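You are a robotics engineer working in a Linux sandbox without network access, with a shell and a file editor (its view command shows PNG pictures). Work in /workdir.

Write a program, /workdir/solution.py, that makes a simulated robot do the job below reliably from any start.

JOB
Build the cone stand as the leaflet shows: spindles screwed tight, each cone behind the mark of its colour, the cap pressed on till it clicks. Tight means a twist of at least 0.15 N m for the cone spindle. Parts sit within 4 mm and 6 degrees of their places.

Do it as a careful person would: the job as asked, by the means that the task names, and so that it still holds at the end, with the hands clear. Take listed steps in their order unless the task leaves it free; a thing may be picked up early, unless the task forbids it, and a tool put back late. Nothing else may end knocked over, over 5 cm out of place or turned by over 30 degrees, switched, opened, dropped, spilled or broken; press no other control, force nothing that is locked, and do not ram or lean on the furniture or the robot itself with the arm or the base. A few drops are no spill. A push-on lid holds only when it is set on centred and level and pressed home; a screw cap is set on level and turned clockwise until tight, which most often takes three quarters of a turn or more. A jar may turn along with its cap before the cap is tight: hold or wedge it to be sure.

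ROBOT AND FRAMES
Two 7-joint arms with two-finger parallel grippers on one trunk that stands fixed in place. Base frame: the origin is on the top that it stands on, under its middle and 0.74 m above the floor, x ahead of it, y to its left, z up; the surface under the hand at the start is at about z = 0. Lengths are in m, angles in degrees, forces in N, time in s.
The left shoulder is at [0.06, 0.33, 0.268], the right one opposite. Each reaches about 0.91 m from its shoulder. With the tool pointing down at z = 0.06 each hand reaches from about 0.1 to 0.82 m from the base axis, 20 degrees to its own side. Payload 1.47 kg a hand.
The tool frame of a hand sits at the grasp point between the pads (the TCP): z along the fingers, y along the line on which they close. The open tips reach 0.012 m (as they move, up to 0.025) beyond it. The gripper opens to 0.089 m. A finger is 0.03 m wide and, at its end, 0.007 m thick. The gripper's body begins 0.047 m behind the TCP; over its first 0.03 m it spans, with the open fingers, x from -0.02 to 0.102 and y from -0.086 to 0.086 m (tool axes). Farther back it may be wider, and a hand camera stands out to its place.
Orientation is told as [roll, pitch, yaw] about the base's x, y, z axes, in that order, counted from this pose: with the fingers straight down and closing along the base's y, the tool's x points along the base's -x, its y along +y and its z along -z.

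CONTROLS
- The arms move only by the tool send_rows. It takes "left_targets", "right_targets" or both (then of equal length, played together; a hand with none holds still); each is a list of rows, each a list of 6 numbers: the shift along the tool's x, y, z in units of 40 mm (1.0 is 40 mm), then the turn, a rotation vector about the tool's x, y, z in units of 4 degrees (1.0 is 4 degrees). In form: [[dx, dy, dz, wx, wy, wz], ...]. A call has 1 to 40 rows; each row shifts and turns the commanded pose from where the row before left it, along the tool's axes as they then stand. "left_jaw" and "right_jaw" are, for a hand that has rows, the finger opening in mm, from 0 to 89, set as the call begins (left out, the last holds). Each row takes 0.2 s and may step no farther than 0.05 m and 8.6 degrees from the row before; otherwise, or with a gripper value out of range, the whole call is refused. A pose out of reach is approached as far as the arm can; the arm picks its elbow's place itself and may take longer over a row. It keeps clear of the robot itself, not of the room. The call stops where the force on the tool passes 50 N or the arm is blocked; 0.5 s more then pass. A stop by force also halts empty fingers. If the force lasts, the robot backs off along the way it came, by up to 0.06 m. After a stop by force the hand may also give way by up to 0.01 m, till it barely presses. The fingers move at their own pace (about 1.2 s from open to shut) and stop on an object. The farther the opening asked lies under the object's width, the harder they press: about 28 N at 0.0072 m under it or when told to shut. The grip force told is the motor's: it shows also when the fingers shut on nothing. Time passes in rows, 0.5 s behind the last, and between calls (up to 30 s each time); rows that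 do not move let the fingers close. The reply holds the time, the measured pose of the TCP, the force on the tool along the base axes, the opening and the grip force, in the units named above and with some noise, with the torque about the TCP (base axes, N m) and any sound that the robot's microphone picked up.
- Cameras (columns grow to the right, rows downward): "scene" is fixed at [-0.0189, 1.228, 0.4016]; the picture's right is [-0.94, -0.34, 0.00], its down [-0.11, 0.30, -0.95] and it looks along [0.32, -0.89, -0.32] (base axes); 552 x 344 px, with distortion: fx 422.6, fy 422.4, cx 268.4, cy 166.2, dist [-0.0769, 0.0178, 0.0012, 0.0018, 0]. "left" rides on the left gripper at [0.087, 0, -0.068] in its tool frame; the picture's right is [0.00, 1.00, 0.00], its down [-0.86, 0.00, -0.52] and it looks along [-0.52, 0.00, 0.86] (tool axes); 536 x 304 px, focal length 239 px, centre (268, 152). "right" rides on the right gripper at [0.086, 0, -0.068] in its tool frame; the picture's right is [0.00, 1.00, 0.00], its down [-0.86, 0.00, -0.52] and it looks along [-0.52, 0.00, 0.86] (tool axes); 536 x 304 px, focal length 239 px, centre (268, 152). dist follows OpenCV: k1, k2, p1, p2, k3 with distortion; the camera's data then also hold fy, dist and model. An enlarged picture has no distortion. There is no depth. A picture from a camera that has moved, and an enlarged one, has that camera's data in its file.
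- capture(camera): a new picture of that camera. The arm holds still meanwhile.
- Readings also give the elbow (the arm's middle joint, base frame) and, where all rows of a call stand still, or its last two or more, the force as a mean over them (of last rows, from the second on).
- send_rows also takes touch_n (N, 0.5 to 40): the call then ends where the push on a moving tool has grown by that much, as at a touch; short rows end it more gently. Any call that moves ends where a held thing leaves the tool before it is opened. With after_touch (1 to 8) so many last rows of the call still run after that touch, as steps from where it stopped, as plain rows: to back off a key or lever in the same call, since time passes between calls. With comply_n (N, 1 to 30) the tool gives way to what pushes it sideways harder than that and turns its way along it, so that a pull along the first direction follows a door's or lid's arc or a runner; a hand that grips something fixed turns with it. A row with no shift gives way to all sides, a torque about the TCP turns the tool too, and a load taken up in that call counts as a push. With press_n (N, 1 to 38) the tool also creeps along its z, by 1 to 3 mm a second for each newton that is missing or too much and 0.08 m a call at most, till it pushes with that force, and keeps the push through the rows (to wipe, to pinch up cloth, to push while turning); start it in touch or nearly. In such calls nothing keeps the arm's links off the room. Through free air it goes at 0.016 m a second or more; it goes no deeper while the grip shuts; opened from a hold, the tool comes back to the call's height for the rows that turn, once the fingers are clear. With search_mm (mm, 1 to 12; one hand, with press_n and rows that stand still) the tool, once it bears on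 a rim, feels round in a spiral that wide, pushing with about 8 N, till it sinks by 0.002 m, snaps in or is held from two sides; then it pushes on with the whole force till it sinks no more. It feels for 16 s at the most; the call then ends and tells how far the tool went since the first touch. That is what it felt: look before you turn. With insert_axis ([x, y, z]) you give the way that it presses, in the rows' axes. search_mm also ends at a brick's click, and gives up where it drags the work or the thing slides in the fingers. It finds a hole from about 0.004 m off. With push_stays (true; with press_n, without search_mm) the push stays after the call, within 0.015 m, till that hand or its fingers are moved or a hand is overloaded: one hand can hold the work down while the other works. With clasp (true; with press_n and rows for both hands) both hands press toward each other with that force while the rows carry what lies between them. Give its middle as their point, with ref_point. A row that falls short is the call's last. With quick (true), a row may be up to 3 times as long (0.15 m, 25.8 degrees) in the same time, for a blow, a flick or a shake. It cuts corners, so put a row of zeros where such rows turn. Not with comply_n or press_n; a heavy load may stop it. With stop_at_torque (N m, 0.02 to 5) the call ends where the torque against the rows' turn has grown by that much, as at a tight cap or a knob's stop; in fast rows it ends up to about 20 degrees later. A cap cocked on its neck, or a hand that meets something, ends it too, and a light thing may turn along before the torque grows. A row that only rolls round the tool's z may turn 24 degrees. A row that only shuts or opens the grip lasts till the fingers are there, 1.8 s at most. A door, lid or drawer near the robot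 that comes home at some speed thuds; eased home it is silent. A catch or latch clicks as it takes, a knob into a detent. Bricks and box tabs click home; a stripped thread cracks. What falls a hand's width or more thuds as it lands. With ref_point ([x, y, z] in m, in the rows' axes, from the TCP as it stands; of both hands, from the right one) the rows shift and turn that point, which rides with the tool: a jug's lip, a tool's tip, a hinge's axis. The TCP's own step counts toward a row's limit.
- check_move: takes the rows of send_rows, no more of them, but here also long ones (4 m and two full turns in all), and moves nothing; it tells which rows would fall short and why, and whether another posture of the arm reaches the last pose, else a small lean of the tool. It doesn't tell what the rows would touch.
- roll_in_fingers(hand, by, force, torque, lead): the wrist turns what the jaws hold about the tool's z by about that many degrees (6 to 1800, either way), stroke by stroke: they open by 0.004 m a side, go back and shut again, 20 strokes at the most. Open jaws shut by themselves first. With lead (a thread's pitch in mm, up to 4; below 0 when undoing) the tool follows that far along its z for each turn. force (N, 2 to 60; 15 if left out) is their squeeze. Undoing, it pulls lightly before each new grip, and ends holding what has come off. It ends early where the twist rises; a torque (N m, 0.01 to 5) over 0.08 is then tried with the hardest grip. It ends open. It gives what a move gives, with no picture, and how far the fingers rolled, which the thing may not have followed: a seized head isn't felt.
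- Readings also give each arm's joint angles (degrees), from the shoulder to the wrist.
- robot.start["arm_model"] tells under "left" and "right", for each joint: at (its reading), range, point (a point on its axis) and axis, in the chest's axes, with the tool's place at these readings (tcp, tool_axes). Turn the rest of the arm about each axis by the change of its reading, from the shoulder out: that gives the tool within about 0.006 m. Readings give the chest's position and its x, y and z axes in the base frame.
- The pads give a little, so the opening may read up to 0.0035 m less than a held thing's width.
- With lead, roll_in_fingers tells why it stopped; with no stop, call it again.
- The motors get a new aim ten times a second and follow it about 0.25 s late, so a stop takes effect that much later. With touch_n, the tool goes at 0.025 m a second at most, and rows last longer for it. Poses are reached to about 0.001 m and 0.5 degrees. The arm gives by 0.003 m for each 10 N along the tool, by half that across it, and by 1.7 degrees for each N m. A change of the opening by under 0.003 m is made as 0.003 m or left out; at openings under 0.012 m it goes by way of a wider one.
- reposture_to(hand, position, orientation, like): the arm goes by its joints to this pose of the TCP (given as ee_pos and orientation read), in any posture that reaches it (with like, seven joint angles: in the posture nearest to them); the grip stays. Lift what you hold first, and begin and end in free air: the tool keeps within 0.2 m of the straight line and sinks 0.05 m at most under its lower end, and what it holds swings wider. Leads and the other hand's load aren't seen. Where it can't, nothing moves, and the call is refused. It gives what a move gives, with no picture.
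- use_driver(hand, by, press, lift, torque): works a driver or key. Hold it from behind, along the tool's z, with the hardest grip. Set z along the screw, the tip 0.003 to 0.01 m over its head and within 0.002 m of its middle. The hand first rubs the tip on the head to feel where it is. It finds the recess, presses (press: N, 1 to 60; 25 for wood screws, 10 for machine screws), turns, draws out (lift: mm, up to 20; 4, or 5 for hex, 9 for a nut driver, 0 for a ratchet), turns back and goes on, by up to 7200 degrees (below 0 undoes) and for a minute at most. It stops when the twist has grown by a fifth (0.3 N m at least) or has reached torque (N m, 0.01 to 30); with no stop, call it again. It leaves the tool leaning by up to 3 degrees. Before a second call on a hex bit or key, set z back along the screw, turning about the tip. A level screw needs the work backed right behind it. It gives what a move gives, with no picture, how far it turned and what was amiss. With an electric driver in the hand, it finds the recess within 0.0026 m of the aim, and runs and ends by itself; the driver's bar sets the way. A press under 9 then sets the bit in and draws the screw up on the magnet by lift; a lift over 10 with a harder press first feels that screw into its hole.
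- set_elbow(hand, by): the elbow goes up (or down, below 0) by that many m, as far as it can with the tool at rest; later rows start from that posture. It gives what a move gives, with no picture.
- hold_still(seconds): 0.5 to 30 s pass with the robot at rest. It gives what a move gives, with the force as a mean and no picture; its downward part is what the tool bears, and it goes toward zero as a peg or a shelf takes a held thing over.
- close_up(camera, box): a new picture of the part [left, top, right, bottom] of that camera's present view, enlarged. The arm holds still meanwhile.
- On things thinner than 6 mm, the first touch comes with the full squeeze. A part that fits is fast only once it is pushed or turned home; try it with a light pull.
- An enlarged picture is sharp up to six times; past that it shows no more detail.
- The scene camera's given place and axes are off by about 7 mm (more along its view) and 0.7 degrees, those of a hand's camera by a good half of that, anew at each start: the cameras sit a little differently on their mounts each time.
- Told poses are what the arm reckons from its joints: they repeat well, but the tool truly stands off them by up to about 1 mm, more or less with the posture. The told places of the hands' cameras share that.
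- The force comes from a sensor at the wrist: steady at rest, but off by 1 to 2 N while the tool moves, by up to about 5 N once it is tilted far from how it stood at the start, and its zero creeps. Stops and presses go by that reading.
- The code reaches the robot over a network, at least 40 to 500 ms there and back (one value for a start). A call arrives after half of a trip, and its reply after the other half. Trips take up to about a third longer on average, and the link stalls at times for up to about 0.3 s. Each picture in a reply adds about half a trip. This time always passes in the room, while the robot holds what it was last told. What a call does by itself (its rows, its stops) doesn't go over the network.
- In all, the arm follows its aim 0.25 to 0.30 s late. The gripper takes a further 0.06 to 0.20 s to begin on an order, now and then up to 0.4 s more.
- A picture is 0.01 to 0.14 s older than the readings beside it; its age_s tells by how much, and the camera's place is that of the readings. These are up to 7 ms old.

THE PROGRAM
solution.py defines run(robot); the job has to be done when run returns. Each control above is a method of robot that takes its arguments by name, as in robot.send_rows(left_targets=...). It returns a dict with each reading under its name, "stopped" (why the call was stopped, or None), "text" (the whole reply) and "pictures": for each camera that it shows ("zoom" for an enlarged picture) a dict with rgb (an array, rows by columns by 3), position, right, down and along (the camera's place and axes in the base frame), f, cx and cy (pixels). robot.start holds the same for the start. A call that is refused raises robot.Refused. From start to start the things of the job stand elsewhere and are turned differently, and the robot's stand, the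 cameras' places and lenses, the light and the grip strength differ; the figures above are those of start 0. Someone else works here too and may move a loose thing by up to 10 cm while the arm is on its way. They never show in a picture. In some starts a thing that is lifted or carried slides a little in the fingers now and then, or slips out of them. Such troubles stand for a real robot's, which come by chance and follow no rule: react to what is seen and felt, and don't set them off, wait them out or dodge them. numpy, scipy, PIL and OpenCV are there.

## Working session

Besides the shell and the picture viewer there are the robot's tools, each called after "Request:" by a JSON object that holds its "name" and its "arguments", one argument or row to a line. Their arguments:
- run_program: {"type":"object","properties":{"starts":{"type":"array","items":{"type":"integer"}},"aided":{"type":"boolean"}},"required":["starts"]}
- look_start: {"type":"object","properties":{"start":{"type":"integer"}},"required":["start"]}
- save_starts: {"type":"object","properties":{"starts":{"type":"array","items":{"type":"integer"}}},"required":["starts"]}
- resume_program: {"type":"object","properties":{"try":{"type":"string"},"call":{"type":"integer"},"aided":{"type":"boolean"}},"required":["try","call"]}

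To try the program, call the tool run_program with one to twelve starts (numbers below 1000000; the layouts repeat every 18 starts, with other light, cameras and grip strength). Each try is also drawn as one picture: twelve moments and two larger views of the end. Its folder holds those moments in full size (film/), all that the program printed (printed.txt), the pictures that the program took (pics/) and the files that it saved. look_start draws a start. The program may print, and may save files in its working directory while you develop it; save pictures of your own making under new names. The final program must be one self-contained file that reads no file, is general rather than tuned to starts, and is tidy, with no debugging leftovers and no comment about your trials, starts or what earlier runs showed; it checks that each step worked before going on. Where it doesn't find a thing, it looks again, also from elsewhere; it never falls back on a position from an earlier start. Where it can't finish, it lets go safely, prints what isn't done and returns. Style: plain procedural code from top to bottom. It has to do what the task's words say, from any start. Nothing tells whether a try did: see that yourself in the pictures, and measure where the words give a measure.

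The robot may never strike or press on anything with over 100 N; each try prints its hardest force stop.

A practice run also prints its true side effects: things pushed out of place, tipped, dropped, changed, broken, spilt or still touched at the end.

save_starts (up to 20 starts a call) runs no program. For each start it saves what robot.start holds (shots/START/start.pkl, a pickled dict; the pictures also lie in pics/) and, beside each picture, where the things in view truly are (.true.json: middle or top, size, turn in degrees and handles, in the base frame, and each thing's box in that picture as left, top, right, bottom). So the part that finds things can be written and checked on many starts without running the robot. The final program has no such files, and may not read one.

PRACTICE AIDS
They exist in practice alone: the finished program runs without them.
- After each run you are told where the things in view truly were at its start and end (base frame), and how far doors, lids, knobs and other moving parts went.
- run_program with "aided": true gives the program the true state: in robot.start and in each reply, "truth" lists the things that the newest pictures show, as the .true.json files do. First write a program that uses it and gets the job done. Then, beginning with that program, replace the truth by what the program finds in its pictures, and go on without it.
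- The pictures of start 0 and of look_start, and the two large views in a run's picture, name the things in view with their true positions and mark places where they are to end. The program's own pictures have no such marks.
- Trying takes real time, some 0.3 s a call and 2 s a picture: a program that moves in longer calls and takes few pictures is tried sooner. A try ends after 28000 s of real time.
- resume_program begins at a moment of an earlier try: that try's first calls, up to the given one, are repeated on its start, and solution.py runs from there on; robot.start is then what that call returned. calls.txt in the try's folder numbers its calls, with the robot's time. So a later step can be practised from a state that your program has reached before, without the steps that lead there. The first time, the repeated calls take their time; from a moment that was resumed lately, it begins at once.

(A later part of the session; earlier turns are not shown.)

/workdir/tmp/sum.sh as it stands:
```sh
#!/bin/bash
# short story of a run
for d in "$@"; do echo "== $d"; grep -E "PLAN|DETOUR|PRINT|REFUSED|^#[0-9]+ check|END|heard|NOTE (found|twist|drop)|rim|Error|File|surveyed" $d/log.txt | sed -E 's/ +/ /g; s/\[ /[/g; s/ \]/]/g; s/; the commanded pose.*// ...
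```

Request:
{"name": "run_program", "arguments": {
  "starts": [2024,2033,2029,2028,2030,2031,2032,2021,2026,2042,2051,2047]
}}

```text
start 2024: the program ran to its end; ended at 926 s after 574 calls; force stops 0; side effects: none; picture: runs/030_start2024/film.png
truly, at the start (base frame, m): cone dish middle [0.155, 0.216, 0.007], turned -88.0 degrees; thread cone middle [0.407, -0.18, 0.084], turned -14.0 degrees; cone dish middle [0.399, 0.136, 0.007], turned -99.0 degrees; thread cone middle [0.407, -0.04, 0.084], turned -163.0 degrees; lower pole middle [0.385, -0.275, 0.087], turned -90.0 degrees; upper pole middle [0.385, -0.365, 0.094], turned -90.0 degrees; thread guide bar middle [0.186, -0.532, 0.008], turned 34.0 degrees; cone spindle middle [0.254, -0.362, 0.01], turned 149.0 degrees; cone spindle middle [0.205, -0.414, 0.048], turned 22.0 degrees; pole cap middle [0.109, -0.258, 0.009], turned 29.0 degrees; leaflet middle [0.603, -0.12, 0.133], turned -95.0 degrees; cone stand base middle [0.225, -0.15, 0.026], turned -90.0 degrees; base foam middle [0.29, -0.695, 0.012], turned 0.0 degrees; latex layer middle [0.29, -0.783, 0.012], turned 0.0 degrees; pocket spring middle [0.355, -0.874, 0.05], turned 70.0 degrees
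truly, at the end (base frame, m): cone dish middle [0.225, -0.064, 0.025], turned -76.0 degrees; thread cone middle [0.226, -0.065, 0.105], turned 22.0 degrees; cone dish middle [0.224, -0.235, 0.025], turned -128.0 degrees; thread cone middle [0.226, -0.235, 0.105], turned -155.0 degrees; upper pole middle [0.225, -0.149, 0.222], turned -90.0 degrees; thread guide bar middle [0.225, -0.149, 0.288], turned -90.0 degrees; pole cap middle [0.225, -0.149, 0.305], turned 28.0 degrees
Trouble: the spindle has slid between the fingers, or its place has shifted.
The spindle is tight at 0.21 N m.
The spindle is tight at 0.26 N m.
Trouble: the yellow cone has slid between the fingers, or its place has shifted.
Trouble: the upper pole has slid between the fingers, or its place has shifted.
Trouble: the right hand did not get where it should (out of reach).

start 2033: the program ran to its end; ended at 1234 s after 740 calls; force stops 0; side effects: ts dish is still touched; picture: runs/030_start2033/film.png
truly, at the start (base frame, m): cone dish middle [0.1, 0.729, 0.007], turned 20.0 degrees; thread cone middle [0.364, 0.37, 0.084], turned 2.0 degrees; cone dish middle [0.38, 0.666, 0.007], turned 154.0 degrees; thread cone middle [0.403, 0.509, 0.084], turned 34.0 degrees; lower pole middle [0.385, 0.275, 0.087], turned -90.0 degrees; upper pole middle [0.385, 0.185, 0.094], turned -90.0 degrees; thread guide bar middle [0.042, 0.159, 0.008], turned -9.0 degrees; cone spindle middle [0.226, 0.203, 0.048], turned -10.0 degrees; cone spindle middle [0.309, 0.178, 0.01], turned -129.0 degrees; cone stand base middle [0.225, 0.4, 0.026], turned -90.0 degrees; leaflet middle [0.61, 0.36, 0.133], turned -89.0 degrees; base foam middle [0.29, -0.145, 0.012], turned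 0.0 degrees
truly, at the end (base frame, m): cone dish middle [0.1, 0.729, 0.007], turned 20.0 degrees; thread cone middle [0.364, 0.37, 0.084], turned 2.0 degrees; cone dish middle [0.161, 0.382, 0.031], turned -176.0 degrees; thread cone middle [0.403, 0.509, 0.084], turned 34.0 degrees; lower pole middle [0.385, 0.275, 0.087], turned -90.0 degrees; upper pole middle [0.385, 0.185, 0.094], turned -90.0 degrees; thread guide bar middle [0.263, 0.689, 0.008], turned 60.0 degrees; cone spindle middle [0.226, 0.203, 0.048], turned -10.0 degrees; cone spindle middle [0.309, 0.178, 0.01], turned -129.0 degrees; pole cap middle [0.082, 0.23, 0.009], turned -29.0 degrees
Trouble: the dish slipped out of the fingers.
Trouble: the dish slipped out of the fingers.
Trouble: the dish slipped out of the fingers.
Trouble: there is no way to take the dish.
Trouble: there is no way to take the dish.
Trouble: there is no way to take the dish.
Trouble: there is no way to take the dish.
Trouble: there is no way to take the dish.
Trouble: there is no way to take the dish.
Trouble: there is no way to take the dish.
Trouble: there is no way to take the dish.
Trouble: there is no way to take the dish.
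Trouble: there is no way to take the dish.
Trouble: there is no way to take the dish.
Trouble: there is no way to take the dish.
Trouble: there is no way to take the dish.
Not done: the dish on the second stud.
Not done: the dish on the first stud.
Not done: the spindle on the first stud.
Not done: the spindle on the second stud.
Not done: the yellow cone on the first stud.
Not done: the red cone on the second stud.
Not done: the lower pole.
Not done: the upper pole.
Not done: the bar.
Not done: the cap.

start 2029: the program ran to its end; ended at 1262 s after 728 calls; force stops 0; side effects: none; picture: runs/030_start2029/film.png
truly, at the start (base frame, m): cone dish middle [0.061, 0.763, 0.007], turned -124.0 degrees; thread cone middle [0.416, 0.425, 0.084], turned -9.0 degrees; cone dish middle [0.3, 0.8, 0.007], turned -43.0 degrees; thread cone middle [0.4, 0.567, 0.084], turned 30.0 degrees; lower pole middle [0.385, 0.325, 0.087], turned -90.0 degrees; upper pole middle [0.385, 0.235, 0.094], turned -90.0 degrees; thread guide bar middle [0.159, 0.088, 0.008], turned -88.0 degrees; cone spindle middle [0.247, 0.21, 0.01], turned 83.0 degrees; cone spindle middle [0.343, 0.25, 0.01], turned -88.0 degrees; pole cap middle [0.292, 0.234, 0.009], turned 2.0 degrees; base foam middle [0.29, -0.095, 0.012], turned 0.0 degrees; leaflet middle [0.613, 0.417, 0.133], turned -95.0 degrees; cone stand base middle [0.225, 0.45, 0.026], turned -90.0 degrees; latex layer middle [0.29, -0.183, 0.012], turned 0.0 degrees; pocket spring middle [0.355, -0.274, 0.05], turned 70.0 degrees
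truly, at the end (base frame, m): cone dish middle [0.225, 0.535, 0.025], turned 142.0 degrees; thread cone middle [0.227, 0.536, 0.105], turned 118.0 degrees; cone dish middle [0.225, 0.365, 0.025], turned -89.0 degrees; thread cone middle [0.226, 0.365, 0.105], turned 18.0 degrees; lower pole middle [0.226, 0.45, 0.093], turned 0.0 degrees; upper pole middle [0.226, 0.45, 0.222], turned -91.0 degrees; thread guide bar middle [0.226, 0.45, 0.288], turned 89.0 degrees; pole cap middle [0.226, 0.45, 0.305], turned 114.0 degrees
Trouble: the dish slipped out of the fingers.
The spindle is tight at 0.23 N m.
The spindle is tight at 0.24 N m.
Trouble: the yellow cone slipped out of the fingers.
Trouble: the yellow cone slipped out of the fingers.

start 2028: the program ran to its end; ended at 1131 s after 593 calls; force stops 0; side effects: none; picture: runs/030_start2028/film.png
truly, at the start (base frame, m): cone dish middle [0.146, 0.704, 0.007], turned 106.0 degrees; thread cone middle [0.382, 0.453, 0.084], turned -20.0 degrees; cone dish middle [0.436, 0.805, 0.007], turned 126.0 degrees; thread cone middle [0.395, 0.596, 0.084], turned -165.0 degrees; lower pole middle [0.385, 0.325, 0.087], turned -90.0 degrees; upper pole middle [0.385, 0.235, 0.094], turned -90.0 degrees; thread guide bar middle [0.362, 0.122, 0.008], turned 17.0 degrees; cone spindle middle [0.254, 0.235, 0.01], turned 145.0 degrees; cone spindle middle [0.332, 0.24, 0.01], turned 99.0 degrees; pole cap middle [0.149, 0.218, 0.009], turned -35.0 degrees; cone stand base middle [0.225, 0.45, 0.026], turned -90.0 degrees; leaflet middle [0.607, 0.482, 0.133], turned -96.0 degrees; base foam middle [0.29, -0.095, 0.012], turned 0.0 degrees; latex layer middle [0.29, -0.183, 0.012], turned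 0.0 degrees; pocket spring middle [0.355, -0.274, 0.05], turned 70.0 degrees
truly, at the end (base frame, m): cone dish middle [0.224, 0.365, 0.025], turned 48.0 degrees; thread cone middle [0.225, 0.535, 0.105], turned 9.0 degrees; cone dish middle [0.225, 0.536, 0.025], turned 128.0 degrees; thread cone middle [0.226, 0.365, 0.105], turned 153.0 degrees; lower pole middle [0.225, 0.45, 0.093], turned 0.0 degrees; upper pole middle [0.225, 0.451, 0.222], turned -90.0 degrees; thread guide bar middle [0.225, 0.45, 0.288], turned 89.0 degrees; pole cap middle [0.225, 0.451, 0.305], turned 108.0 degrees
Trouble: the dish is not where it was.
The spindle is tight at 0.25 N m.
The spindle is tight at 0.26 N m.

start 2030: the program ran to its end; ended at 997 s after 556 calls; force stops 0; side effects: none; picture: runs/030_start2030/film.png
truly, at the start (base frame, m): cone dish middle [0.207, 0.676, 0.007], turned -51.0 degrees; thread cone middle [0.412, 0.376, 0.084], turned 92.0 degrees; cone dish middle [0.415, 0.738, 0.007], turned -67.0 degrees; thread cone middle [0.414, 0.506, 0.084], turned 60.0 degrees; lower pole middle [0.385, 0.275, 0.087], turned -90.0 degrees; upper pole middle [0.385, 0.185, 0.094], turned -90.0 degrees; thread guide bar middle [0.22, 0.09, 0.008], turned 11.0 degrees; cone spindle middle [0.228, 0.207, 0.048], turned 29.0 degrees; cone spindle middle [0.297, 0.171, 0.048], turned -12.0 degrees; base foam middle [0.29, -0.145, 0.012], turned 0.0 degrees; cone stand base middle [0.225, 0.4, 0.026], turned -90.0 degrees; latex layer middle [0.29, -0.233, 0.012], turned 0.0 degrees
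truly, at the end (base frame, m): cone dish middle [0.224, 0.315, 0.025], turned -110.0 degrees; thread cone middle [0.225, 0.486, 0.105], turned 127.0 degrees; cone dish middle [0.224, 0.485, 0.025], turned -61.0 degrees; thread cone middle [0.227, 0.315, 0.105], turned 18.0 degrees; lower pole middle [0.225, 0.4, 0.093], turned -90.0 degrees; upper pole middle [0.225, 0.401, 0.222], turned -90.0 degrees; thread guide bar middle [0.225, 0.401, 0.288], turned 89.0 degrees; pole cap middle [0.225, 0.401, 0.305], turned -151.0 degrees
The spindle is tight at 0.24 N m.
The spindle is tight at 0.26 N m.
Trouble: the red cone is not where it was.

start 2031: the program ran to its end; ended at 1205 s after 595 calls; force stops 0; side effects: none; picture: runs/030_start2031/film.png
truly, at the start (base frame, m): cone dish middle [0.109, 0.684, 0.007], turned -100.0 degrees; thread cone middle [0.375, 0.414, 0.084], turned -105.0 degrees; cone dish middle [0.393, 0.767, 0.007], turned -145.0 degrees; thread cone middle [0.375, 0.56, 0.084], turned 25.0 degrees; lower pole middle [0.385, 0.325, 0.087], turned -90.0 degrees; upper pole middle [0.385, 0.235, 0.094], turned -90.0 degrees; thread guide bar middle [0.247, 0.142, 0.008], turned -176.0 degrees; cone spindle middle [0.231, 0.25, 0.01], turned -151.0 degrees; cone spindle middle [0.329, 0.204, 0.048], turned 20.0 degrees; pole cap middle [0.194, 0.192, 0.009], turned -22.0 degrees; base foam middle [0.29, -0.095, 0.012], turned 0.0 degrees; cone stand base middle [0.225, 0.45, 0.026], turned -90.0 degrees; leaflet middle [0.575, 0.406, 0.133], turned -84.0 degrees; latex layer middle [0.29, -0.183, 0.012], turned 0.0 degrees; pocket spring middle [0.355, -0.274, 0.05], turned 70.0 degrees
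truly, at the end (base frame, m): cone dish middle [0.225, 0.364, 0.025], turned -127.0 degrees; thread cone middle [0.225, 0.535, 0.105], turned -78.0 degrees; cone dish middle [0.224, 0.535, 0.025], turned 163.0 degrees; thread cone middle [0.226, 0.365, 0.105], turned 5.0 degrees; lower pole middle [0.225, 0.45, 0.093], turned -1.0 degrees; upper pole middle [0.226, 0.45, 0.222], turned -91.0 degrees; thread guide bar middle [0.226, 0.45, 0.288], turned -91.0 degrees; pole cap middle [0.226, 0.45, 0.305], turned 122.0 degrees
Trouble: the dish slipped out of the fingers.
The spindle is tight at 0.23 N m.
The spindle is tight at 0.24 N m.
Trouble: something has been moved.

start 2032: the program ran to its end; ended at 940 s after 558 calls; force stops 0; side effects: none; picture: runs/030_start2032/film.png
truly, at the start (base frame, m): cone dish middle [0.163, 0.726, 0.007], turned 134.0 degrees; thread cone middle [0.383, 0.429, 0.084], turned -3.0 degrees; cone dish middle [0.388, 0.741, 0.007], turned 95.0 degrees; thread cone middle [0.382, 0.568, 0.084], turned 39.0 degrees; lower pole middle [0.385, 0.325, 0.087], turned -90.0 degrees; upper pole middle [0.385, 0.235, 0.094], turned -90.0 degrees; thread guide bar middle [0.399, 0.143, 0.008], turned 146.0 degrees; cone spindle middle [0.248, 0.258, 0.01], turned -23.0 degrees; cone spindle middle [0.321, 0.259, 0.01], turned 54.0 degrees; pole cap middle [0.176, 0.216, 0.009], turned 3.0 degrees; leaflet middle [0.586, 0.442, 0.133], turned -95.0 degrees; base foam middle [0.29, -0.095, 0.012], turned 0.0 degrees; cone stand base middle [0.225, 0.45, 0.026], turned -90.0 degrees; latex layer middle [0.29, -0.183, 0.012], turned 0.0 degrees; pocket spring middle [0.355, -0.274, 0.05], turned 70.0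 degrees
truly, at the end (base frame, m): cone dish middle [0.224, 0.364, 0.025], turned 116.0 degrees; thread cone middle [0.225, 0.536, 0.105], turned 41.0 degrees; cone dish middle [0.225, 0.535, 0.025], turned 84.0 degrees; thread cone middle [0.226, 0.364, 0.105], turned -3.0 degrees; lower pole middle [0.225, 0.45, 0.093], turned -1.0 degrees; upper pole middle [0.225, 0.45, 0.222], turned -91.0 degrees; thread guide bar middle [0.225, 0.45, 0.288], turned -91.0 degrees; pole cap middle [0.225, 0.45, 0.305], turned 146.0 degrees
The spindle is tight at 0.28 N m.
The spindle is tight at 0.33 N m.

start 2021: the program ran to its end; ended at 986 s after 553 calls; force stops 0; side effects: none; picture: runs/030_start2021/film.png
truly, at the start (base frame, m): cone dish middle [0.22, 0.649, 0.007], turned 81.0 degrees; thread cone middle [0.359, 0.376, 0.084], turned 3.0 degrees; cone dish middle [0.384, 0.732, 0.007], turned -24.0 degrees; thread cone middle [0.377, 0.525, 0.084], turned 21.0 degrees; lower pole middle [0.385, 0.275, 0.087], turned -90.0 degrees; upper pole middle [0.385, 0.185, 0.094], turned -90.0 degrees; thread guide bar middle [0.239, 0.03, 0.008], turned -126.0 degrees; cone spindle middle [0.267, 0.187, 0.048], turned 29.0 degrees; cone spindle middle [0.337, 0.203, 0.01], turned -80.0 degrees; base foam middle [0.29, -0.145, 0.012], turned 0.0 degrees; cone stand base middle [0.225, 0.4, 0.026], turned -90.0 degrees; leaflet middle [0.599, 0.371, 0.133], turned -99.0 degrees; latex layer middle [0.29, -0.233, 0.012], turned 0.0 degrees
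truly, at the end (base frame, m): cone dish middle [0.224, 0.315, 0.025], turned -18.0 degrees; thread cone middle [0.225, 0.485, 0.105], turned 40.0 degrees; cone dish middle [0.225, 0.486, 0.025], turned -29.0 degrees; thread cone middle [0.226, 0.314, 0.105], turned -20.0 degrees; lower pole middle [0.225, 0.4, 0.093], turned -90.0 degrees; upper pole middle [0.225, 0.4, 0.222], turned -90.0 degrees; thread guide bar middle [0.225, 0.4, 0.288], turned 89.0 degrees; pole cap middle [0.225, 0.4, 0.305], turned 173.0 degrees
The spindle is tight at 0.22 N m.
The spindle is tight at 0.29 N m.

start 2026: the program ran to its end; ended at 1052 s after 579 calls; force stops 0; side effects: none; picture: runs/030_start2026/film.png
truly, at the start (base frame, m): cone dish middle [0.09, 0.084, 0.007], turned -130.0 degrees; thread cone middle [0.393, -0.065, 0.084], turned 41.0 degrees; cone dish middle [0.219, 0.199, 0.007], turned 170.0 degrees; thread cone middle [0.301, 0.03, 0.084], turned 65.0 degrees; lower pole middle [0.467, -0.134, 0.087], turned -45.0 degrees; upper pole middle [0.53, -0.198, 0.094], turned -45.0 degrees; thread guide bar middle [0.596, -0.335, 0.008], turned 55.0 degrees; cone spindle middle [0.423, -0.273, 0.01], turned -102.0 degrees; cone spindle middle [0.495, -0.251, 0.01], turned -41.0 degrees; pole cap middle [0.288, -0.386, 0.009], turned 27.0 degrees; leaflet middle [0.549, 0.066, 0.133], turned -48.0 degrees; cone stand base middle [0.265, -0.159, 0.026], turned -45.0 degrees
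truly, at the end (base frame, m): cone dish middle [0.326, -0.22, 0.025], turned -179.0 degrees; thread cone middle [0.206, -0.099, 0.105], turned 35.0 degrees; cone dish middle [0.205, -0.099, 0.025], turned 152.0 degrees; thread cone middle [0.325, -0.219, 0.105], turned 31.0 degrees; lower pole middle [0.266, -0.159, 0.093], turned -135.0 degrees; upper pole middle [0.266, -0.159, 0.222], turned -46.0 degrees; thread guide bar middle [0.266, -0.159, 0.288], turned -46.0 degrees; pole cap middle [0.266, -0.159, 0.305], turned -8.0 degrees
The spindle is tight at 0.24 N m.
The spindle is tight at 0.25 N m.

start 2042: the program ran to its end; ended at 1362 s after 627 calls; force stops 0; side effects: none; picture: runs/030_start2042/film.png
truly, at the start (base frame, m): cone dish middle [0.155, 0.216, 0.007], turned -88.0 degrees; thread cone middle [0.407, -0.18, 0.084], turned -14.0 degrees; cone dish middle [0.399, 0.136, 0.007], turned -99.0 degrees; thread cone middle [0.407, -0.04, 0.084], turned -163.0 degrees; lower pole middle [0.385, -0.275, 0.087], turned -90.0 degrees; upper pole middle [0.385, -0.365, 0.094], turned -90.0 degrees; thread guide bar middle [0.186, -0.532, 0.008], turned 34.0 degrees; cone spindle middle [0.254, -0.362, 0.01], turned 149.0 degrees; cone spindle middle [0.205, -0.414, 0.048], turned 22.0 degrees; pole cap middle [0.109, -0.258, 0.009], turned 29.0 degrees; leaflet middle [0.603, -0.12, 0.133], turned -95.0 degrees; cone stand base middle [0.225, -0.15, 0.026], turned -90.0 degrees; base foam middle [0.29, -0.695, 0.012], turned 0.0 degrees; latex layer middle [0.29, -0.783, 0.012], turned 0.0 degrees; pocket spring middle [0.355, -0.874, 0.05], turned 70.0 degrees; pocket spring middle [0.355, -0.958, 0.05], turned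 0.0 degrees
truly, at the end (base frame, m): cone dish middle [0.225, -0.065, 0.025], turned 173.0 degrees; thread cone middle [0.225, -0.064, 0.105], turned 35.0 degrees; cone dish middle [0.225, -0.235, 0.025], turned -131.0 degrees; thread cone middle [0.225, -0.235, 0.105], turned -176.0 degrees; lower pole middle [0.225, -0.15, 0.093], turned 0.0 degrees; upper pole middle [0.225, -0.15, 0.222], turned -1.0 degrees; thread guide bar middle [0.225, -0.15, 0.288], turned 89.0 degrees; pole cap middle [0.225, -0.15, 0.305], turned 27.0 degrees
Trouble: the right hand did not get where it should (out of reach).
Trouble: the right hand did not get where it should (out of reach).
The spindle is tight at 0.29 N m.
The spindle is tight at 0.25 N m.
Trouble: the bar is not where it was.
Trouble: the bar slipped out of the fingers.

start 2051: the program ran to its end; ended at 935 s after 527 calls; force stops 0; side effects: none; picture: runs/030_start2051/film.png
truly, at the start (base frame, m): cone dish middle [0.1, 0.729, 0.007], turned 20.0 degrees; thread cone middle [0.364, 0.37, 0.084], turned 2.0 degrees; cone dish middle [0.38, 0.666, 0.007], turned 154.0 degrees; thread cone middle [0.403, 0.509, 0.084], turned 34.0 degrees; lower pole middle [0.385, 0.275, 0.087], turned -90.0 degrees; upper pole middle [0.385, 0.185, 0.094], turned -90.0 degrees; thread guide bar middle [0.042, 0.159, 0.008], turned -9.0 degrees; cone spindle middle [0.226, 0.203, 0.048], turned -10.0 degrees; cone spindle middle [0.309, 0.178, 0.01], turned -129.0 degrees; leaflet middle [0.61, 0.36, 0.133], turned -89.0 degrees; base foam middle [0.29, -0.145, 0.012], turned 0.0 degrees; cone stand base middle [0.225, 0.4, 0.026], turned -90.0 degrees; latex layer middle [0.29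, -0.233, 0.012], turned 0.0 degrees; pocket spring middle [0.355, -0.324, 0.05], turned 70.0 degrees
truly, at the end (base frame, m): cone dish middle [0.225, 0.485, 0.025], turned -20.0 degrees; thread cone middle [0.225, 0.487, 0.105], turned 34.0 degrees; cone dish middle [0.225, 0.315, 0.025], turned 70.0 degrees; thread cone middle [0.227, 0.315, 0.105], turned 4.0 degrees; lower pole middle [0.225, 0.4, 0.093], turned -90.0 degrees; upper pole middle [0.225, 0.4, 0.222], turned -91.0 degrees; thread guide bar middle [0.226, 0.4, 0.288], turned 89.0 degrees; pole cap middle [0.226, 0.4, 0.305], turned 87.0 degrees
The spindle is tight at 0.25 N m.
The spindle is tight at 0.29 N m.
Trouble: the cap has slid between the fingers, or its place has shifted.
Trouble: the cap has slid between the fingers, or its place has shifted.

start 2047: the program ran to its end; ended at 1354 s after 737 calls; force stops 0; side effects: none; picture: runs/030_start2047/film.png
truly, at the start (base frame, m): cone dish middle [0.061, 0.763, 0.007], turned -124.0 degrees; thread cone middle [0.416, 0.425, 0.084], turned -9.0 degrees; cone dish middle [0.3, 0.8, 0.007], turned -43.0 degrees; thread cone middle [0.4, 0.567, 0.084], turned 30.0 degrees; lower pole middle [0.385, 0.325, 0.087], turned -90.0 degrees; upper pole middle [0.385, 0.235, 0.094], turned -90.0 degrees; thread guide bar middle [0.159, 0.088, 0.008], turned -88.0 degrees; cone spindle middle [0.247, 0.21, 0.01], turned 83.0 degrees; cone spindle middle [0.343, 0.25, 0.01], turned -88.0 degrees; pole cap middle [0.292, 0.234, 0.009], turned 2.0 degrees; leaflet middle [0.613, 0.417, 0.133], turned -95.0 degrees; cone stand base middle [0.225, 0.45, 0.026], turned -90.0 degrees; base foam middle [0.29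, -0.095, 0.012], turned 0.0 degrees; latex layer middle [0.29, -0.183, 0.012], turned 0.0 degrees; pocket spring middle [0.355, -0.274, 0.05], turned 70.0 degrees
truly, at the end (base frame, m): cone dish middle [0.226, 0.536, 0.025], turned -104.0 degrees; thread cone middle [0.225, 0.536, 0.105], turned 24.0 degrees; cone dish middle [0.225, 0.365, 0.025], turned -104.0 degrees; thread cone middle [0.227, 0.365, 0.105], turned 7.0 degrees; lower pole middle [0.226, 0.45, 0.093], turned 0.0 degrees; upper pole middle [0.226, 0.45, 0.222], turned 0.0 degrees; thread guide bar middle [0.226, 0.45, 0.288], turned 89.0 degrees; pole cap middle [0.226, 0.45, 0.305], turned 118.0 degrees
Trouble: the dish is not where it was.
Trouble: the dish slipped out of the fingers.
Trouble: the spindle slipped out of the fingers.
The spindle is tight at 0.26 N m.
The spindle is tight at 0.22 N m.
Trouble: the upper pole has slid between the fingers, or its place has shifted.
```

```bash
cd /workdir; W=220 tmp/sum.sh runs/030_start2033 | head -70
```

```text
== runs/030_start2033
CHECKPOINT 47 surveyed real 189
PLAN pick bar left tilt -20 cost 4.3 at [42.5 159.8 0.] lean 0 [30. -55. 37. 172. 43. 80. 24.]
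DETOUR to [263. 688.5 0.] lean 0 cost 5.3 [-61. 19. 1. 119. -1. 62. -0.]
PRINT Trouble: the dish slipped out of the fingers.
NOTE found dish [225. 320.8 42.8] lean 28
PLAN pick dish left tilt -30 cost 2.8 at [225. 320.8 42.8] lean 28 [-2. -34. -2. 158. 2. 75. -57.]
PRINT Trouble: the dish slipped out of the fingers.
NOTE found dish [164. 384.9 24.3] lean 27
PLAN pick dish left tilt -30 cost 8.1 at [164. 384.9 24.3] lean 27 [-140. -82. 56. 165. 47. 116. -78.]
#216 reposture_to {'like': [-92, -75, 37, 160, 31, 109, -64]} REFUSED the robot refused: it found no way there; nothing moved
#217 reposture_to {'like': [-69, -72, 28, 157, 23, 105, -58]} REFUSED the robot refused: it found no way there; nothing moved
#219 reposture_to {'like': [-69, -72, 28, 157, 23, 105, -58]} REFUSED the robot refused: it found no way there; nothing moved
#221 reposture_to {'like': [-69, -72, 28, 157, 23, 105, -58]} REFUSED the robot refused: it found no way there; nothing moved
#222 reposture_to {'like': [-99, -75, 35, 159, 29, 111, -64]} REFUSED the robot refused: it found no way there; nothing moved
#223 reposture_to {'like': [-78, -72, 29, 158, 24, 107, -58]} REFUSED the robot refused: it found no way there; nothing moved
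#224 reposture_to {'like': [-67, -71, 25, 158, 21, 104, -55]} REFUSED the robot refused: it found no way there; nothing moved
#225 reposture_to {'like': [-62, -70, 24, 157, 20, 103, -53]} REFUSED the robot refused: it found no way there; nothing moved
#226 reposture_to {'like': [-98, -72, 32, 156, 26, 112, -63]} REFUSED the robot refused: it found no way there; nothing moved
#227 reposture_to {'like': [-77, -71, 27, 157, 22, 107, -57]} REFUSED the robot refused: it found no way there; nothing moved
#228 reposture_to {'like': [-67, -70, 24, 157, 20, 105, -55]} REFUSED the robot refused: it found no way there; nothing moved
#229 reposture_to {'like': [-62, -70, 23, 157, 19, 103, -53]} REFUSED the robot refused: it found no way there; nothing moved
#231 reposture_to {'like': [-98, -70, 28, 152, 22, 114, -62]} REFUSED the robot refused: it found no way there; nothing moved
#232 reposture_to {'like': [-76, -69, 24, 153, 20, 109, -56]} REFUSED the robot refused: it found no way there; nothing moved
#233 reposture_to {'like': [-66, -68, 22, 154, 18, 106, -53]} REFUSED the robot refused: it found no way there; nothing moved
#234 reposture_to {'like': [-60, -68, 21, 154, 18, 105, -52]} REFUSED the robot refused: it found no way there; nothing moved
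#236 reposture_to {'like': [-97, -67, 25, 145, 19, 118, -60]} REFUSED the robot refused: it found no way there; nothing moved
#237 reposture_to {'like': [-74, -65, 20, 147, 16, 112, -54]} REFUSED the robot refused: it found no way there; nothing moved
#239 reposture_to {'like': [-74, -65, 20, 147, 16, 112, -54]} REFUSED the robot refused: it found no way there; nothing moved
#241 reposture_to {'like': [-74, -65, 20, 147, 16, 112, -54]} REFUSED the robot refused: it found no way there; nothing moved
PRINT Trouble: the dish slipped out of the fingers.
NOTE found dish [166.1 380.5 26.4] lean 29
PRINT Trouble: there is no way to take the dish.
NOTE found dish [165.9 380.6 26.4] lean 28
PRINT Trouble: there is no way to take the dish.
NOTE found dish [165.7 381. 25.8] lean 28
PRINT Trouble: there is no way to take the dish.
NOTE found dish [165.8 381.2 26.] lean 28
PRINT Trouble: there is no way to take the dish.
NOTE found dish [165.4 381.6 25.5] lean 28
PRINT Trouble: there is no way to take the dish.
NOTE found dish [165.4 381.7 25.8] lean 28
PRINT Trouble: there is no way to take the dish.
NOTE found dish [165.5 381.9 26.4] lean 28
PRINT Trouble: there is no way to take the dish.
NOTE found dish [165.1 382.1 25.5] lean 28
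PRINT Trouble: there is no way to take the dish.
NOTE found dish [164.8 381.9 25.9] lean 28
PRINT Trouble: there is no way to take the dish.
NOTE found dish [165. 382.3 25.8] lean 28
PRINT Trouble: there is no way to take the dish.
NOTE found dish [165.3 382.4 25.8] lean 28
PRINT Trouble: there is no way to take the dish.
NOTE found dish [165. 382.3 25.8] lean 28
PRINT Trouble: there is no way to take the dish.
NOTE found dish [164.9 382.6 25.8] lean 28
PRINT Trouble: there is no way to take the dish.
PRINT Not done: the dish on the second stud.
PRINT Not done: the dish on the first stud.
PRINT Not done: the spindle on the first stud.
PRINT Not done: the spindle on the second stud.
PRINT Not done: the yellow cone on the first stud.
PRINT Not done: the red cone on the second stud.
PRINT Not done: the lower pole.
PRINT Not done: the upper pole.
PRINT Not done: the bar.
PRINT Not done: the cap.
END real 2017 calls 740 views 213
```

View /workdir/runs/030_start2033/film.png

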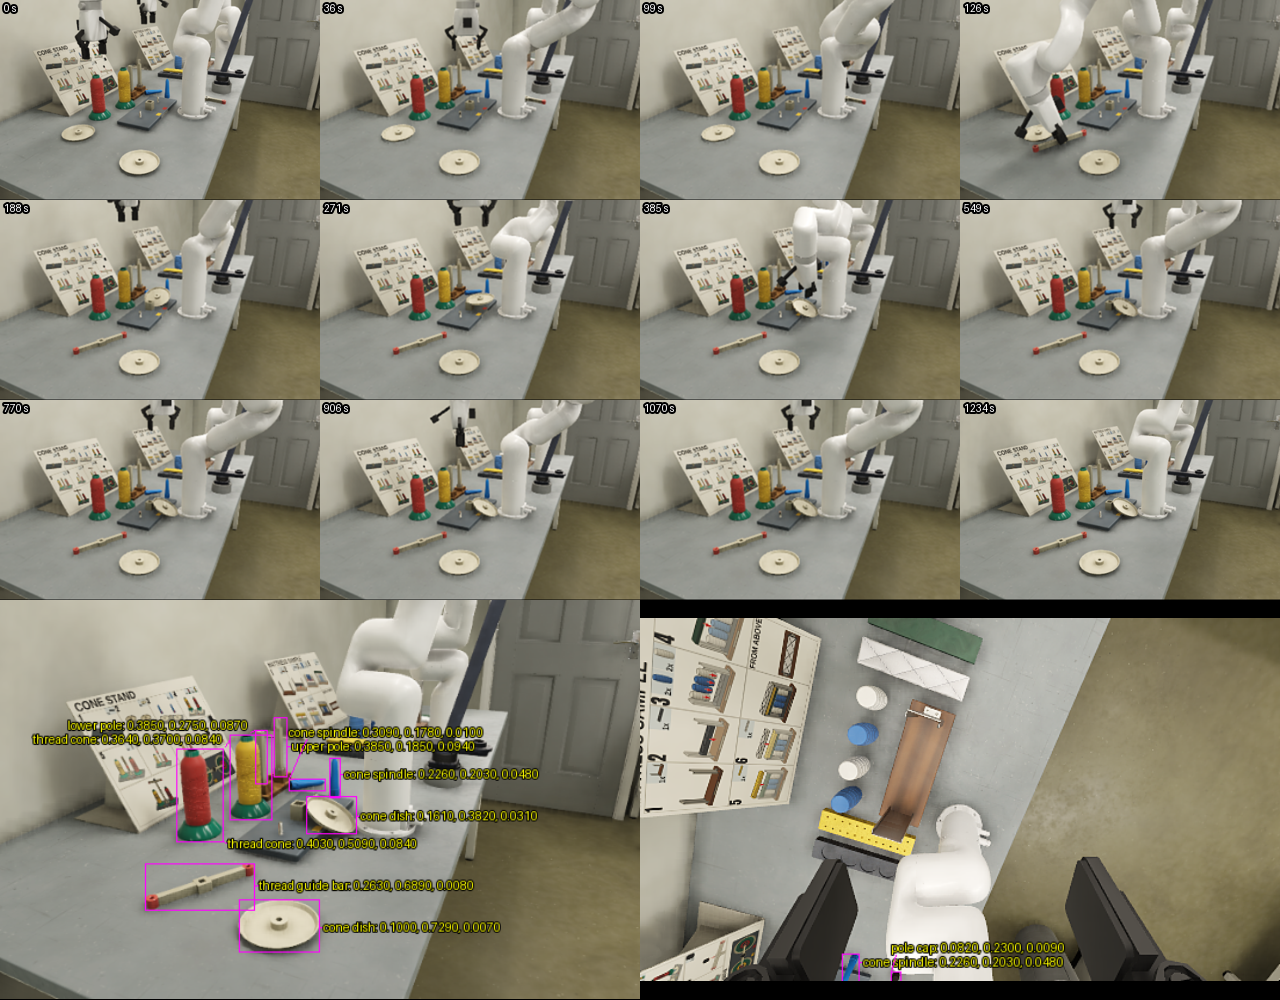

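```bash
cd /workdir && grep -n "slipped" runs/030_start2033/log.txt; for n in $(grep -n "slipped" runs/030_start2033/log.txt | cut -d: -f1); do echo ----; sed -n "$((n-16)),$((n))p" runs/030_start2033/log.txt | grep -v REFUSED | sed -E 's/ +/ /g' | cut -c1-230; done
```

```text
91:PRINT Trouble: the dish slipped out of the fingers.
137:PRINT Trouble: the dish slipped out of the fingers.
230:PRINT Trouble: the dish slipped out of the fingers.
----
#80 t154 send_r l {targets: 8, touch_n: 5} p[397.7 680.9 74.7] F[-0.1, 0.0, -0.2] M[-0.02, -0.02, 0.01] g39.7 q[-43 30 -3 101 0 69 -5] 
 match o13 v21 dish sup 1.00 n 102 share 0.78 d [-0. -0.2 0. ] [0. 0. 0.] at [379.6 665.3 0. ]
#82 t159 send_r l {targets: 16, touch_n: 5} p[386.4 670.5 33. ] F[-0.2, 0.2, -0.1] M[-0.04, -0.03, 0.02] g39.7 q[-43 31 -3 106 0 62 -5] 
 match o14 v22 dish sup 0.88 n 96 share 0.74 d [1. 0.5 0. ] [0. 0. 0.] at [380.6 665.8 0. ]
#84 t161 send_r l {targets: 1, jaw: 0.0} p[386.4 671.6 33.6] F[0.7, 0.4, 2.0] M[-0.01, 0.07, -0.01] g23.2 q[-43 31 -3 106 0 63 -5] 
#85 t164 send_r l {targets: 9, touch_n: 15} p[386.1 670.9 72.8] F[-0.2, 0.0, -0.5] M[-0.02, -0.03, 0.02] g23.2 q[-42 27 -4 106 0 68 -5] 
#87 t166 send_r l {targets: 2} p[386. 670.8 147.5] F[-0.1, 0.1, -0.4] M[-0.03, -0.03, 0.01] g23.2 q[-42 21 -4 101 0 78 -5] 
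#88 t167 repost l {like: [-34, -10, -3, 134, -7, 76, -16]} p[299.4 542.6 184.1] F[-0.1, 0.1, -0.3] M[-0.01, -0.03, 0.01] g23.2 q[-36 -10 0 134 -7 76 -17] 
#89 t169 repost l {like: [-15, -39, -2, 156, -9, 81, -20]} p[234.1 414.2 183.8] F[-0.1, 0.3, -0.4] M[-0.03, -0.02, 0.01] g23.2 q[-14 -39 -2 156 -9 82 -19] 
#90 t170 repost l {like: [15, -40, -1, 163, -6, 77, -14]} p[231.5 310.3 146.9] F[-0.3, 0.4, -0.4] M[-0.04, -0.06, 0.01] g23.2 q[ 15 -40 -1 163 -6 76 -14] 
#91 t171 send_r l {targets: 1} p[231.5 310.5 120.4] F[0.0, 0.3, -0.3] M[-0.04, -0.01, 0.02] g23.2 q[ 14 -37 -1 166 -6 70 -13] 
 match o15 v23 dish sup 0.31 n 97 share 0.75 d [ 0.9 -0. 0.4] [ 0. -0.7 -0. ] at [224.9 314.5 86.2]
 match o16 v23 dish sup 0.92 n 97 share 0.75 d [1. 0.1 2.6] [-0. 1.8 0. ] at [225. 314.3 83.9]
#93 t173 send_r l {targets: 1} p[211.6 276.5 120.2] F[-0.1, 0.2, -0.3] M[-0.02, -0.02, 0.01] g23.2 q[ 20 -39 4 167 -1 72 -8] 
 match o17 v24 base sup 0.90 n 149 share 0.61 d [0.3 0.1 0. ] [ 0. 0. -0.1] at [225.1 399.4 0. ]
#95 t174 send_r l {targets: 1} p[231.7 310.5 123.7] F[-0.2, 0.2, 0.1] M[-0.02, -0.03, 0.01] g0.0 q[ 14 -35 0 164 -6 72 -13] STOP stopped in row 1 (left hand): the held thing left the tool; the commanded pose is now the measured on
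PRINT Trouble: the dish slipped out of the fingers.
----
#130 t232 send_r l {targets: 2} p[259.7 333.7 155.7] F[-0.6, 0.3, 0.0] M[-0.04, -0.08, 0.02] g88.8 q[ -2 -34 -2 158 2 75 -57] 
#131 t233 send_r l {targets: 1, jaw: 40.0} p[259.6 333.9 156.3] F[-0.5, 0.1, 0.0] M[-0.02, -0.08, 0.0] g40.0 q[ -2 -34 -2 158 2 75 -57] 
 match o21 v36 dish sup 0.96 n 110 share 0.85 d [ 0.2 -0.7 -0. ] [0. 0. 0.] at [225.2 320.1 42.8]
#135 t237 send_r l {targets: 9, touch_n: 5} p[247.9 329.8 119.1] F[-0.2, 0.2, 0.0] M[-0.03, -0.04, 0.01] g40.0 q[ -2 -33 -2 164 3 68 -57] 
 match o22 v37 dish sup 0.93 n 110 share 0.85 d [ 0.3 -0.2 -0. ] [0. 0. 0.] at [225.5 319.9 42.8]
#137 t241 send_r l {targets: 15, touch_n: 5} p[234.1 326.6 76.5] F[-0.2, 0.3, 0.0] M[-0.04, -0.03, 0.02] g40.0 q[ -1 -29 -2 170 3 58 -57] 
 match o23 v38 dish sup 0.93 n 96 share 0.74 d [-0.2 0.1 -0. ] [0. 0. 0.] at [225.3 320. 42.8]
#139 t243 send_r l {targets: 1, jaw: 0.0} p[234.3 326.8 77.1] F[-0.4, 0.3, 2.2] M[-0.04, 0.03, 0.0] g23.2 q[ -1 -29 -2 170 3 58 -57] 
#140 t246 send_r l {targets: 9, touch_n: 15} p[233.8 326.9 117.8] F[-0.4, 0.1, -0.5] M[-0.01, -0.06, 0.0] g22.7 q[ -2 -36 -2 166 3 69 -56] 
#142 t247 send_r l {targets: 2} p[234. 326.9 192.7] F[-0.2, 0.1, -0.4] M[-0.01, -0.04, 0.0] g22.7 q[ -1 -44 -2 157 2 85 -55] 
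#143 t250 repost l {like: [-19, -38, -1, 156, 14, 89, 27]} p[233.7 325.5 192.9] F[-0.4, 0.0, -0.4] M[0.0, -0.06, 0.01] g22.7 q[-18 -38 -1 156 14 89 27] 
#144 t251 send_r l {targets: 2} p[233.2 324.7 120.6] F[-0.2, 0.0, -0.4] M[0.0, -0.02, 0.0] g22.7 q[-18 -30 0 163 16 74 24] 
 match o24 v39 dish sup 0.34 n 96 share 0.74 d [ 0.7 0.1 -0. ] [ 0.1 0.3 -0. ] at [224.6 314.7 86.9]
 match o25 v39 dish sup 0.35 n 96 share 0.74 d [ 1.3 0.1 -0.8] [ 0.6 0.7 -0.2] at [225.2 315.6 87.3]
 match o26 v39 dish sup 0.84 n 96 share 0.74 d [-0.2 1. 0.8] [ 4.8 0.6 -1.8] at [223.4 314.3 86.8]
#146 t253 send_r l {targets: 2} p[172.6 376.7 120.8] F[-0.3, -0.1, 0.0] M[0.01, -0.04, 0.01] g0.0 q[-28 -39 -9 168 3 79 15] STOP stopped in row 2 (left hand): the held thing left the tool; the commanded pose is now the measured on
PRINT Trouble: the dish slipped out of the fingers.
----
#238 t375 repost l {like: [-63, -65, 18, 147, 15, 110, -50]} p[184. 375.3 291.8] F[-0.3, -0.2, -0.2] M[0.03, -0.05, 0.0] g88.3 q[-59 -64 16 147 14 109 -47] 
#240 t376 repost l {like: [-67, -65, 18, 147, 15, 111, -50]} p[180.3 380.2 291.8] F[-0.4, -0.1, 0.1] M[0.03, -0.07, 0.0] g88.3 q[-62 -64 16 147 14 110 -47] 
#242 t377 send_r l {targets: 1} p[179.8 380.2 331.7] F[-0.5, 0.0, 0.0] M[0.01, -0.07, 0.01] g88.3 q[-63 -61 15 140 12 114 -47] 
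#243 t379 repost l {like: [-100, -62, 21, 138, 17, 122, -57]} p[157.3 403.9 332.3] F[-0.7, 0.2, 0.0] M[-0.02, -0.1, 0.04] g88.3 q[-94 -60 19 138 16 121 -52] 
#244 t380 repost l {like: [-139, -64, 29, 136, 21, 131, -69]} p[141.1 433.3 331.3] F[-0.6, -0.1, 0.2] M[0.03, -0.07, 0.03] g88.3 q[-132 -61 26 137 21 128 -63] 
#245 t383 send_r l {targets: 5} p[141.2 432.6 131.7] F[-0.3, -0.3, 0.1] M[0.02, -0.04, 0.02] g88.3 q[-96 -50 19 170 25 86 -43] 
#246 t384 send_r l {targets: 1, jaw: 40.0} p[141.1 432.3 131.4] F[-0.1, 0.0, 0.1] M[0.01, -0.01, 0.0] g40.0 q[-96 -51 19 170 25 86 -43] 
 match o30 v61 dish sup 0.94 n 107 share 0.82 d [ 0.1 -0.5 0. ] [ 0. -0. -0.] at [164. 384.4 24.3]
#250 t388 send_r l {targets: 9, touch_n: 5} p[147.9 415.3 95.9] F[-0.4, 0.0, 0.0] M[0.01, -0.05, 0.02] g40.0 q[-92 -51 22 177 30 80 -42] 
 match o31 v62 dish sup 0.97 n 106 share 0.82 d [-0. 0.5 -0. ] [ 0. -0. -0.] at [164. 384.9 24.3]
#252 t393 send_r l {targets: 15, touch_n: 5} p[155.3 395.5 56.1] F[-0.1, -0.1, 0.1] M[0.01, -0.02, 0.0] g40.0 q[-29 -76 -77 181 -49 80 18] 
 match o32 v63 dish sup 0.92 n 95 share 0.73 d [ 0.1 -0.1 0. ] [ 0. -0. -0.] at [164.1 384.8 24.3]
#254 t395 send_r l {targets: 1, jaw: 0.0} p[155.2 395.7 56.2] F[-0.2, -0.1, 0.1] M[0.0, -0.03, 0.01] g24.8 q[-29 -76 -77 181 -49 80 18] 
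#255 t397 send_r l {targets: 9, touch_n: 15} p[156. 395.5 83.6] F[-0.2, -0.1, 0.0] M[0.01, -0.04, 0.01] g0.0 q[-29 -82 -68 180 -41 86 20] STOP stopped in row 7 (left hand): the held thing left the tool; the commanded pose is now t
PRINT Trouble: the dish slipped out of the fingers.
```

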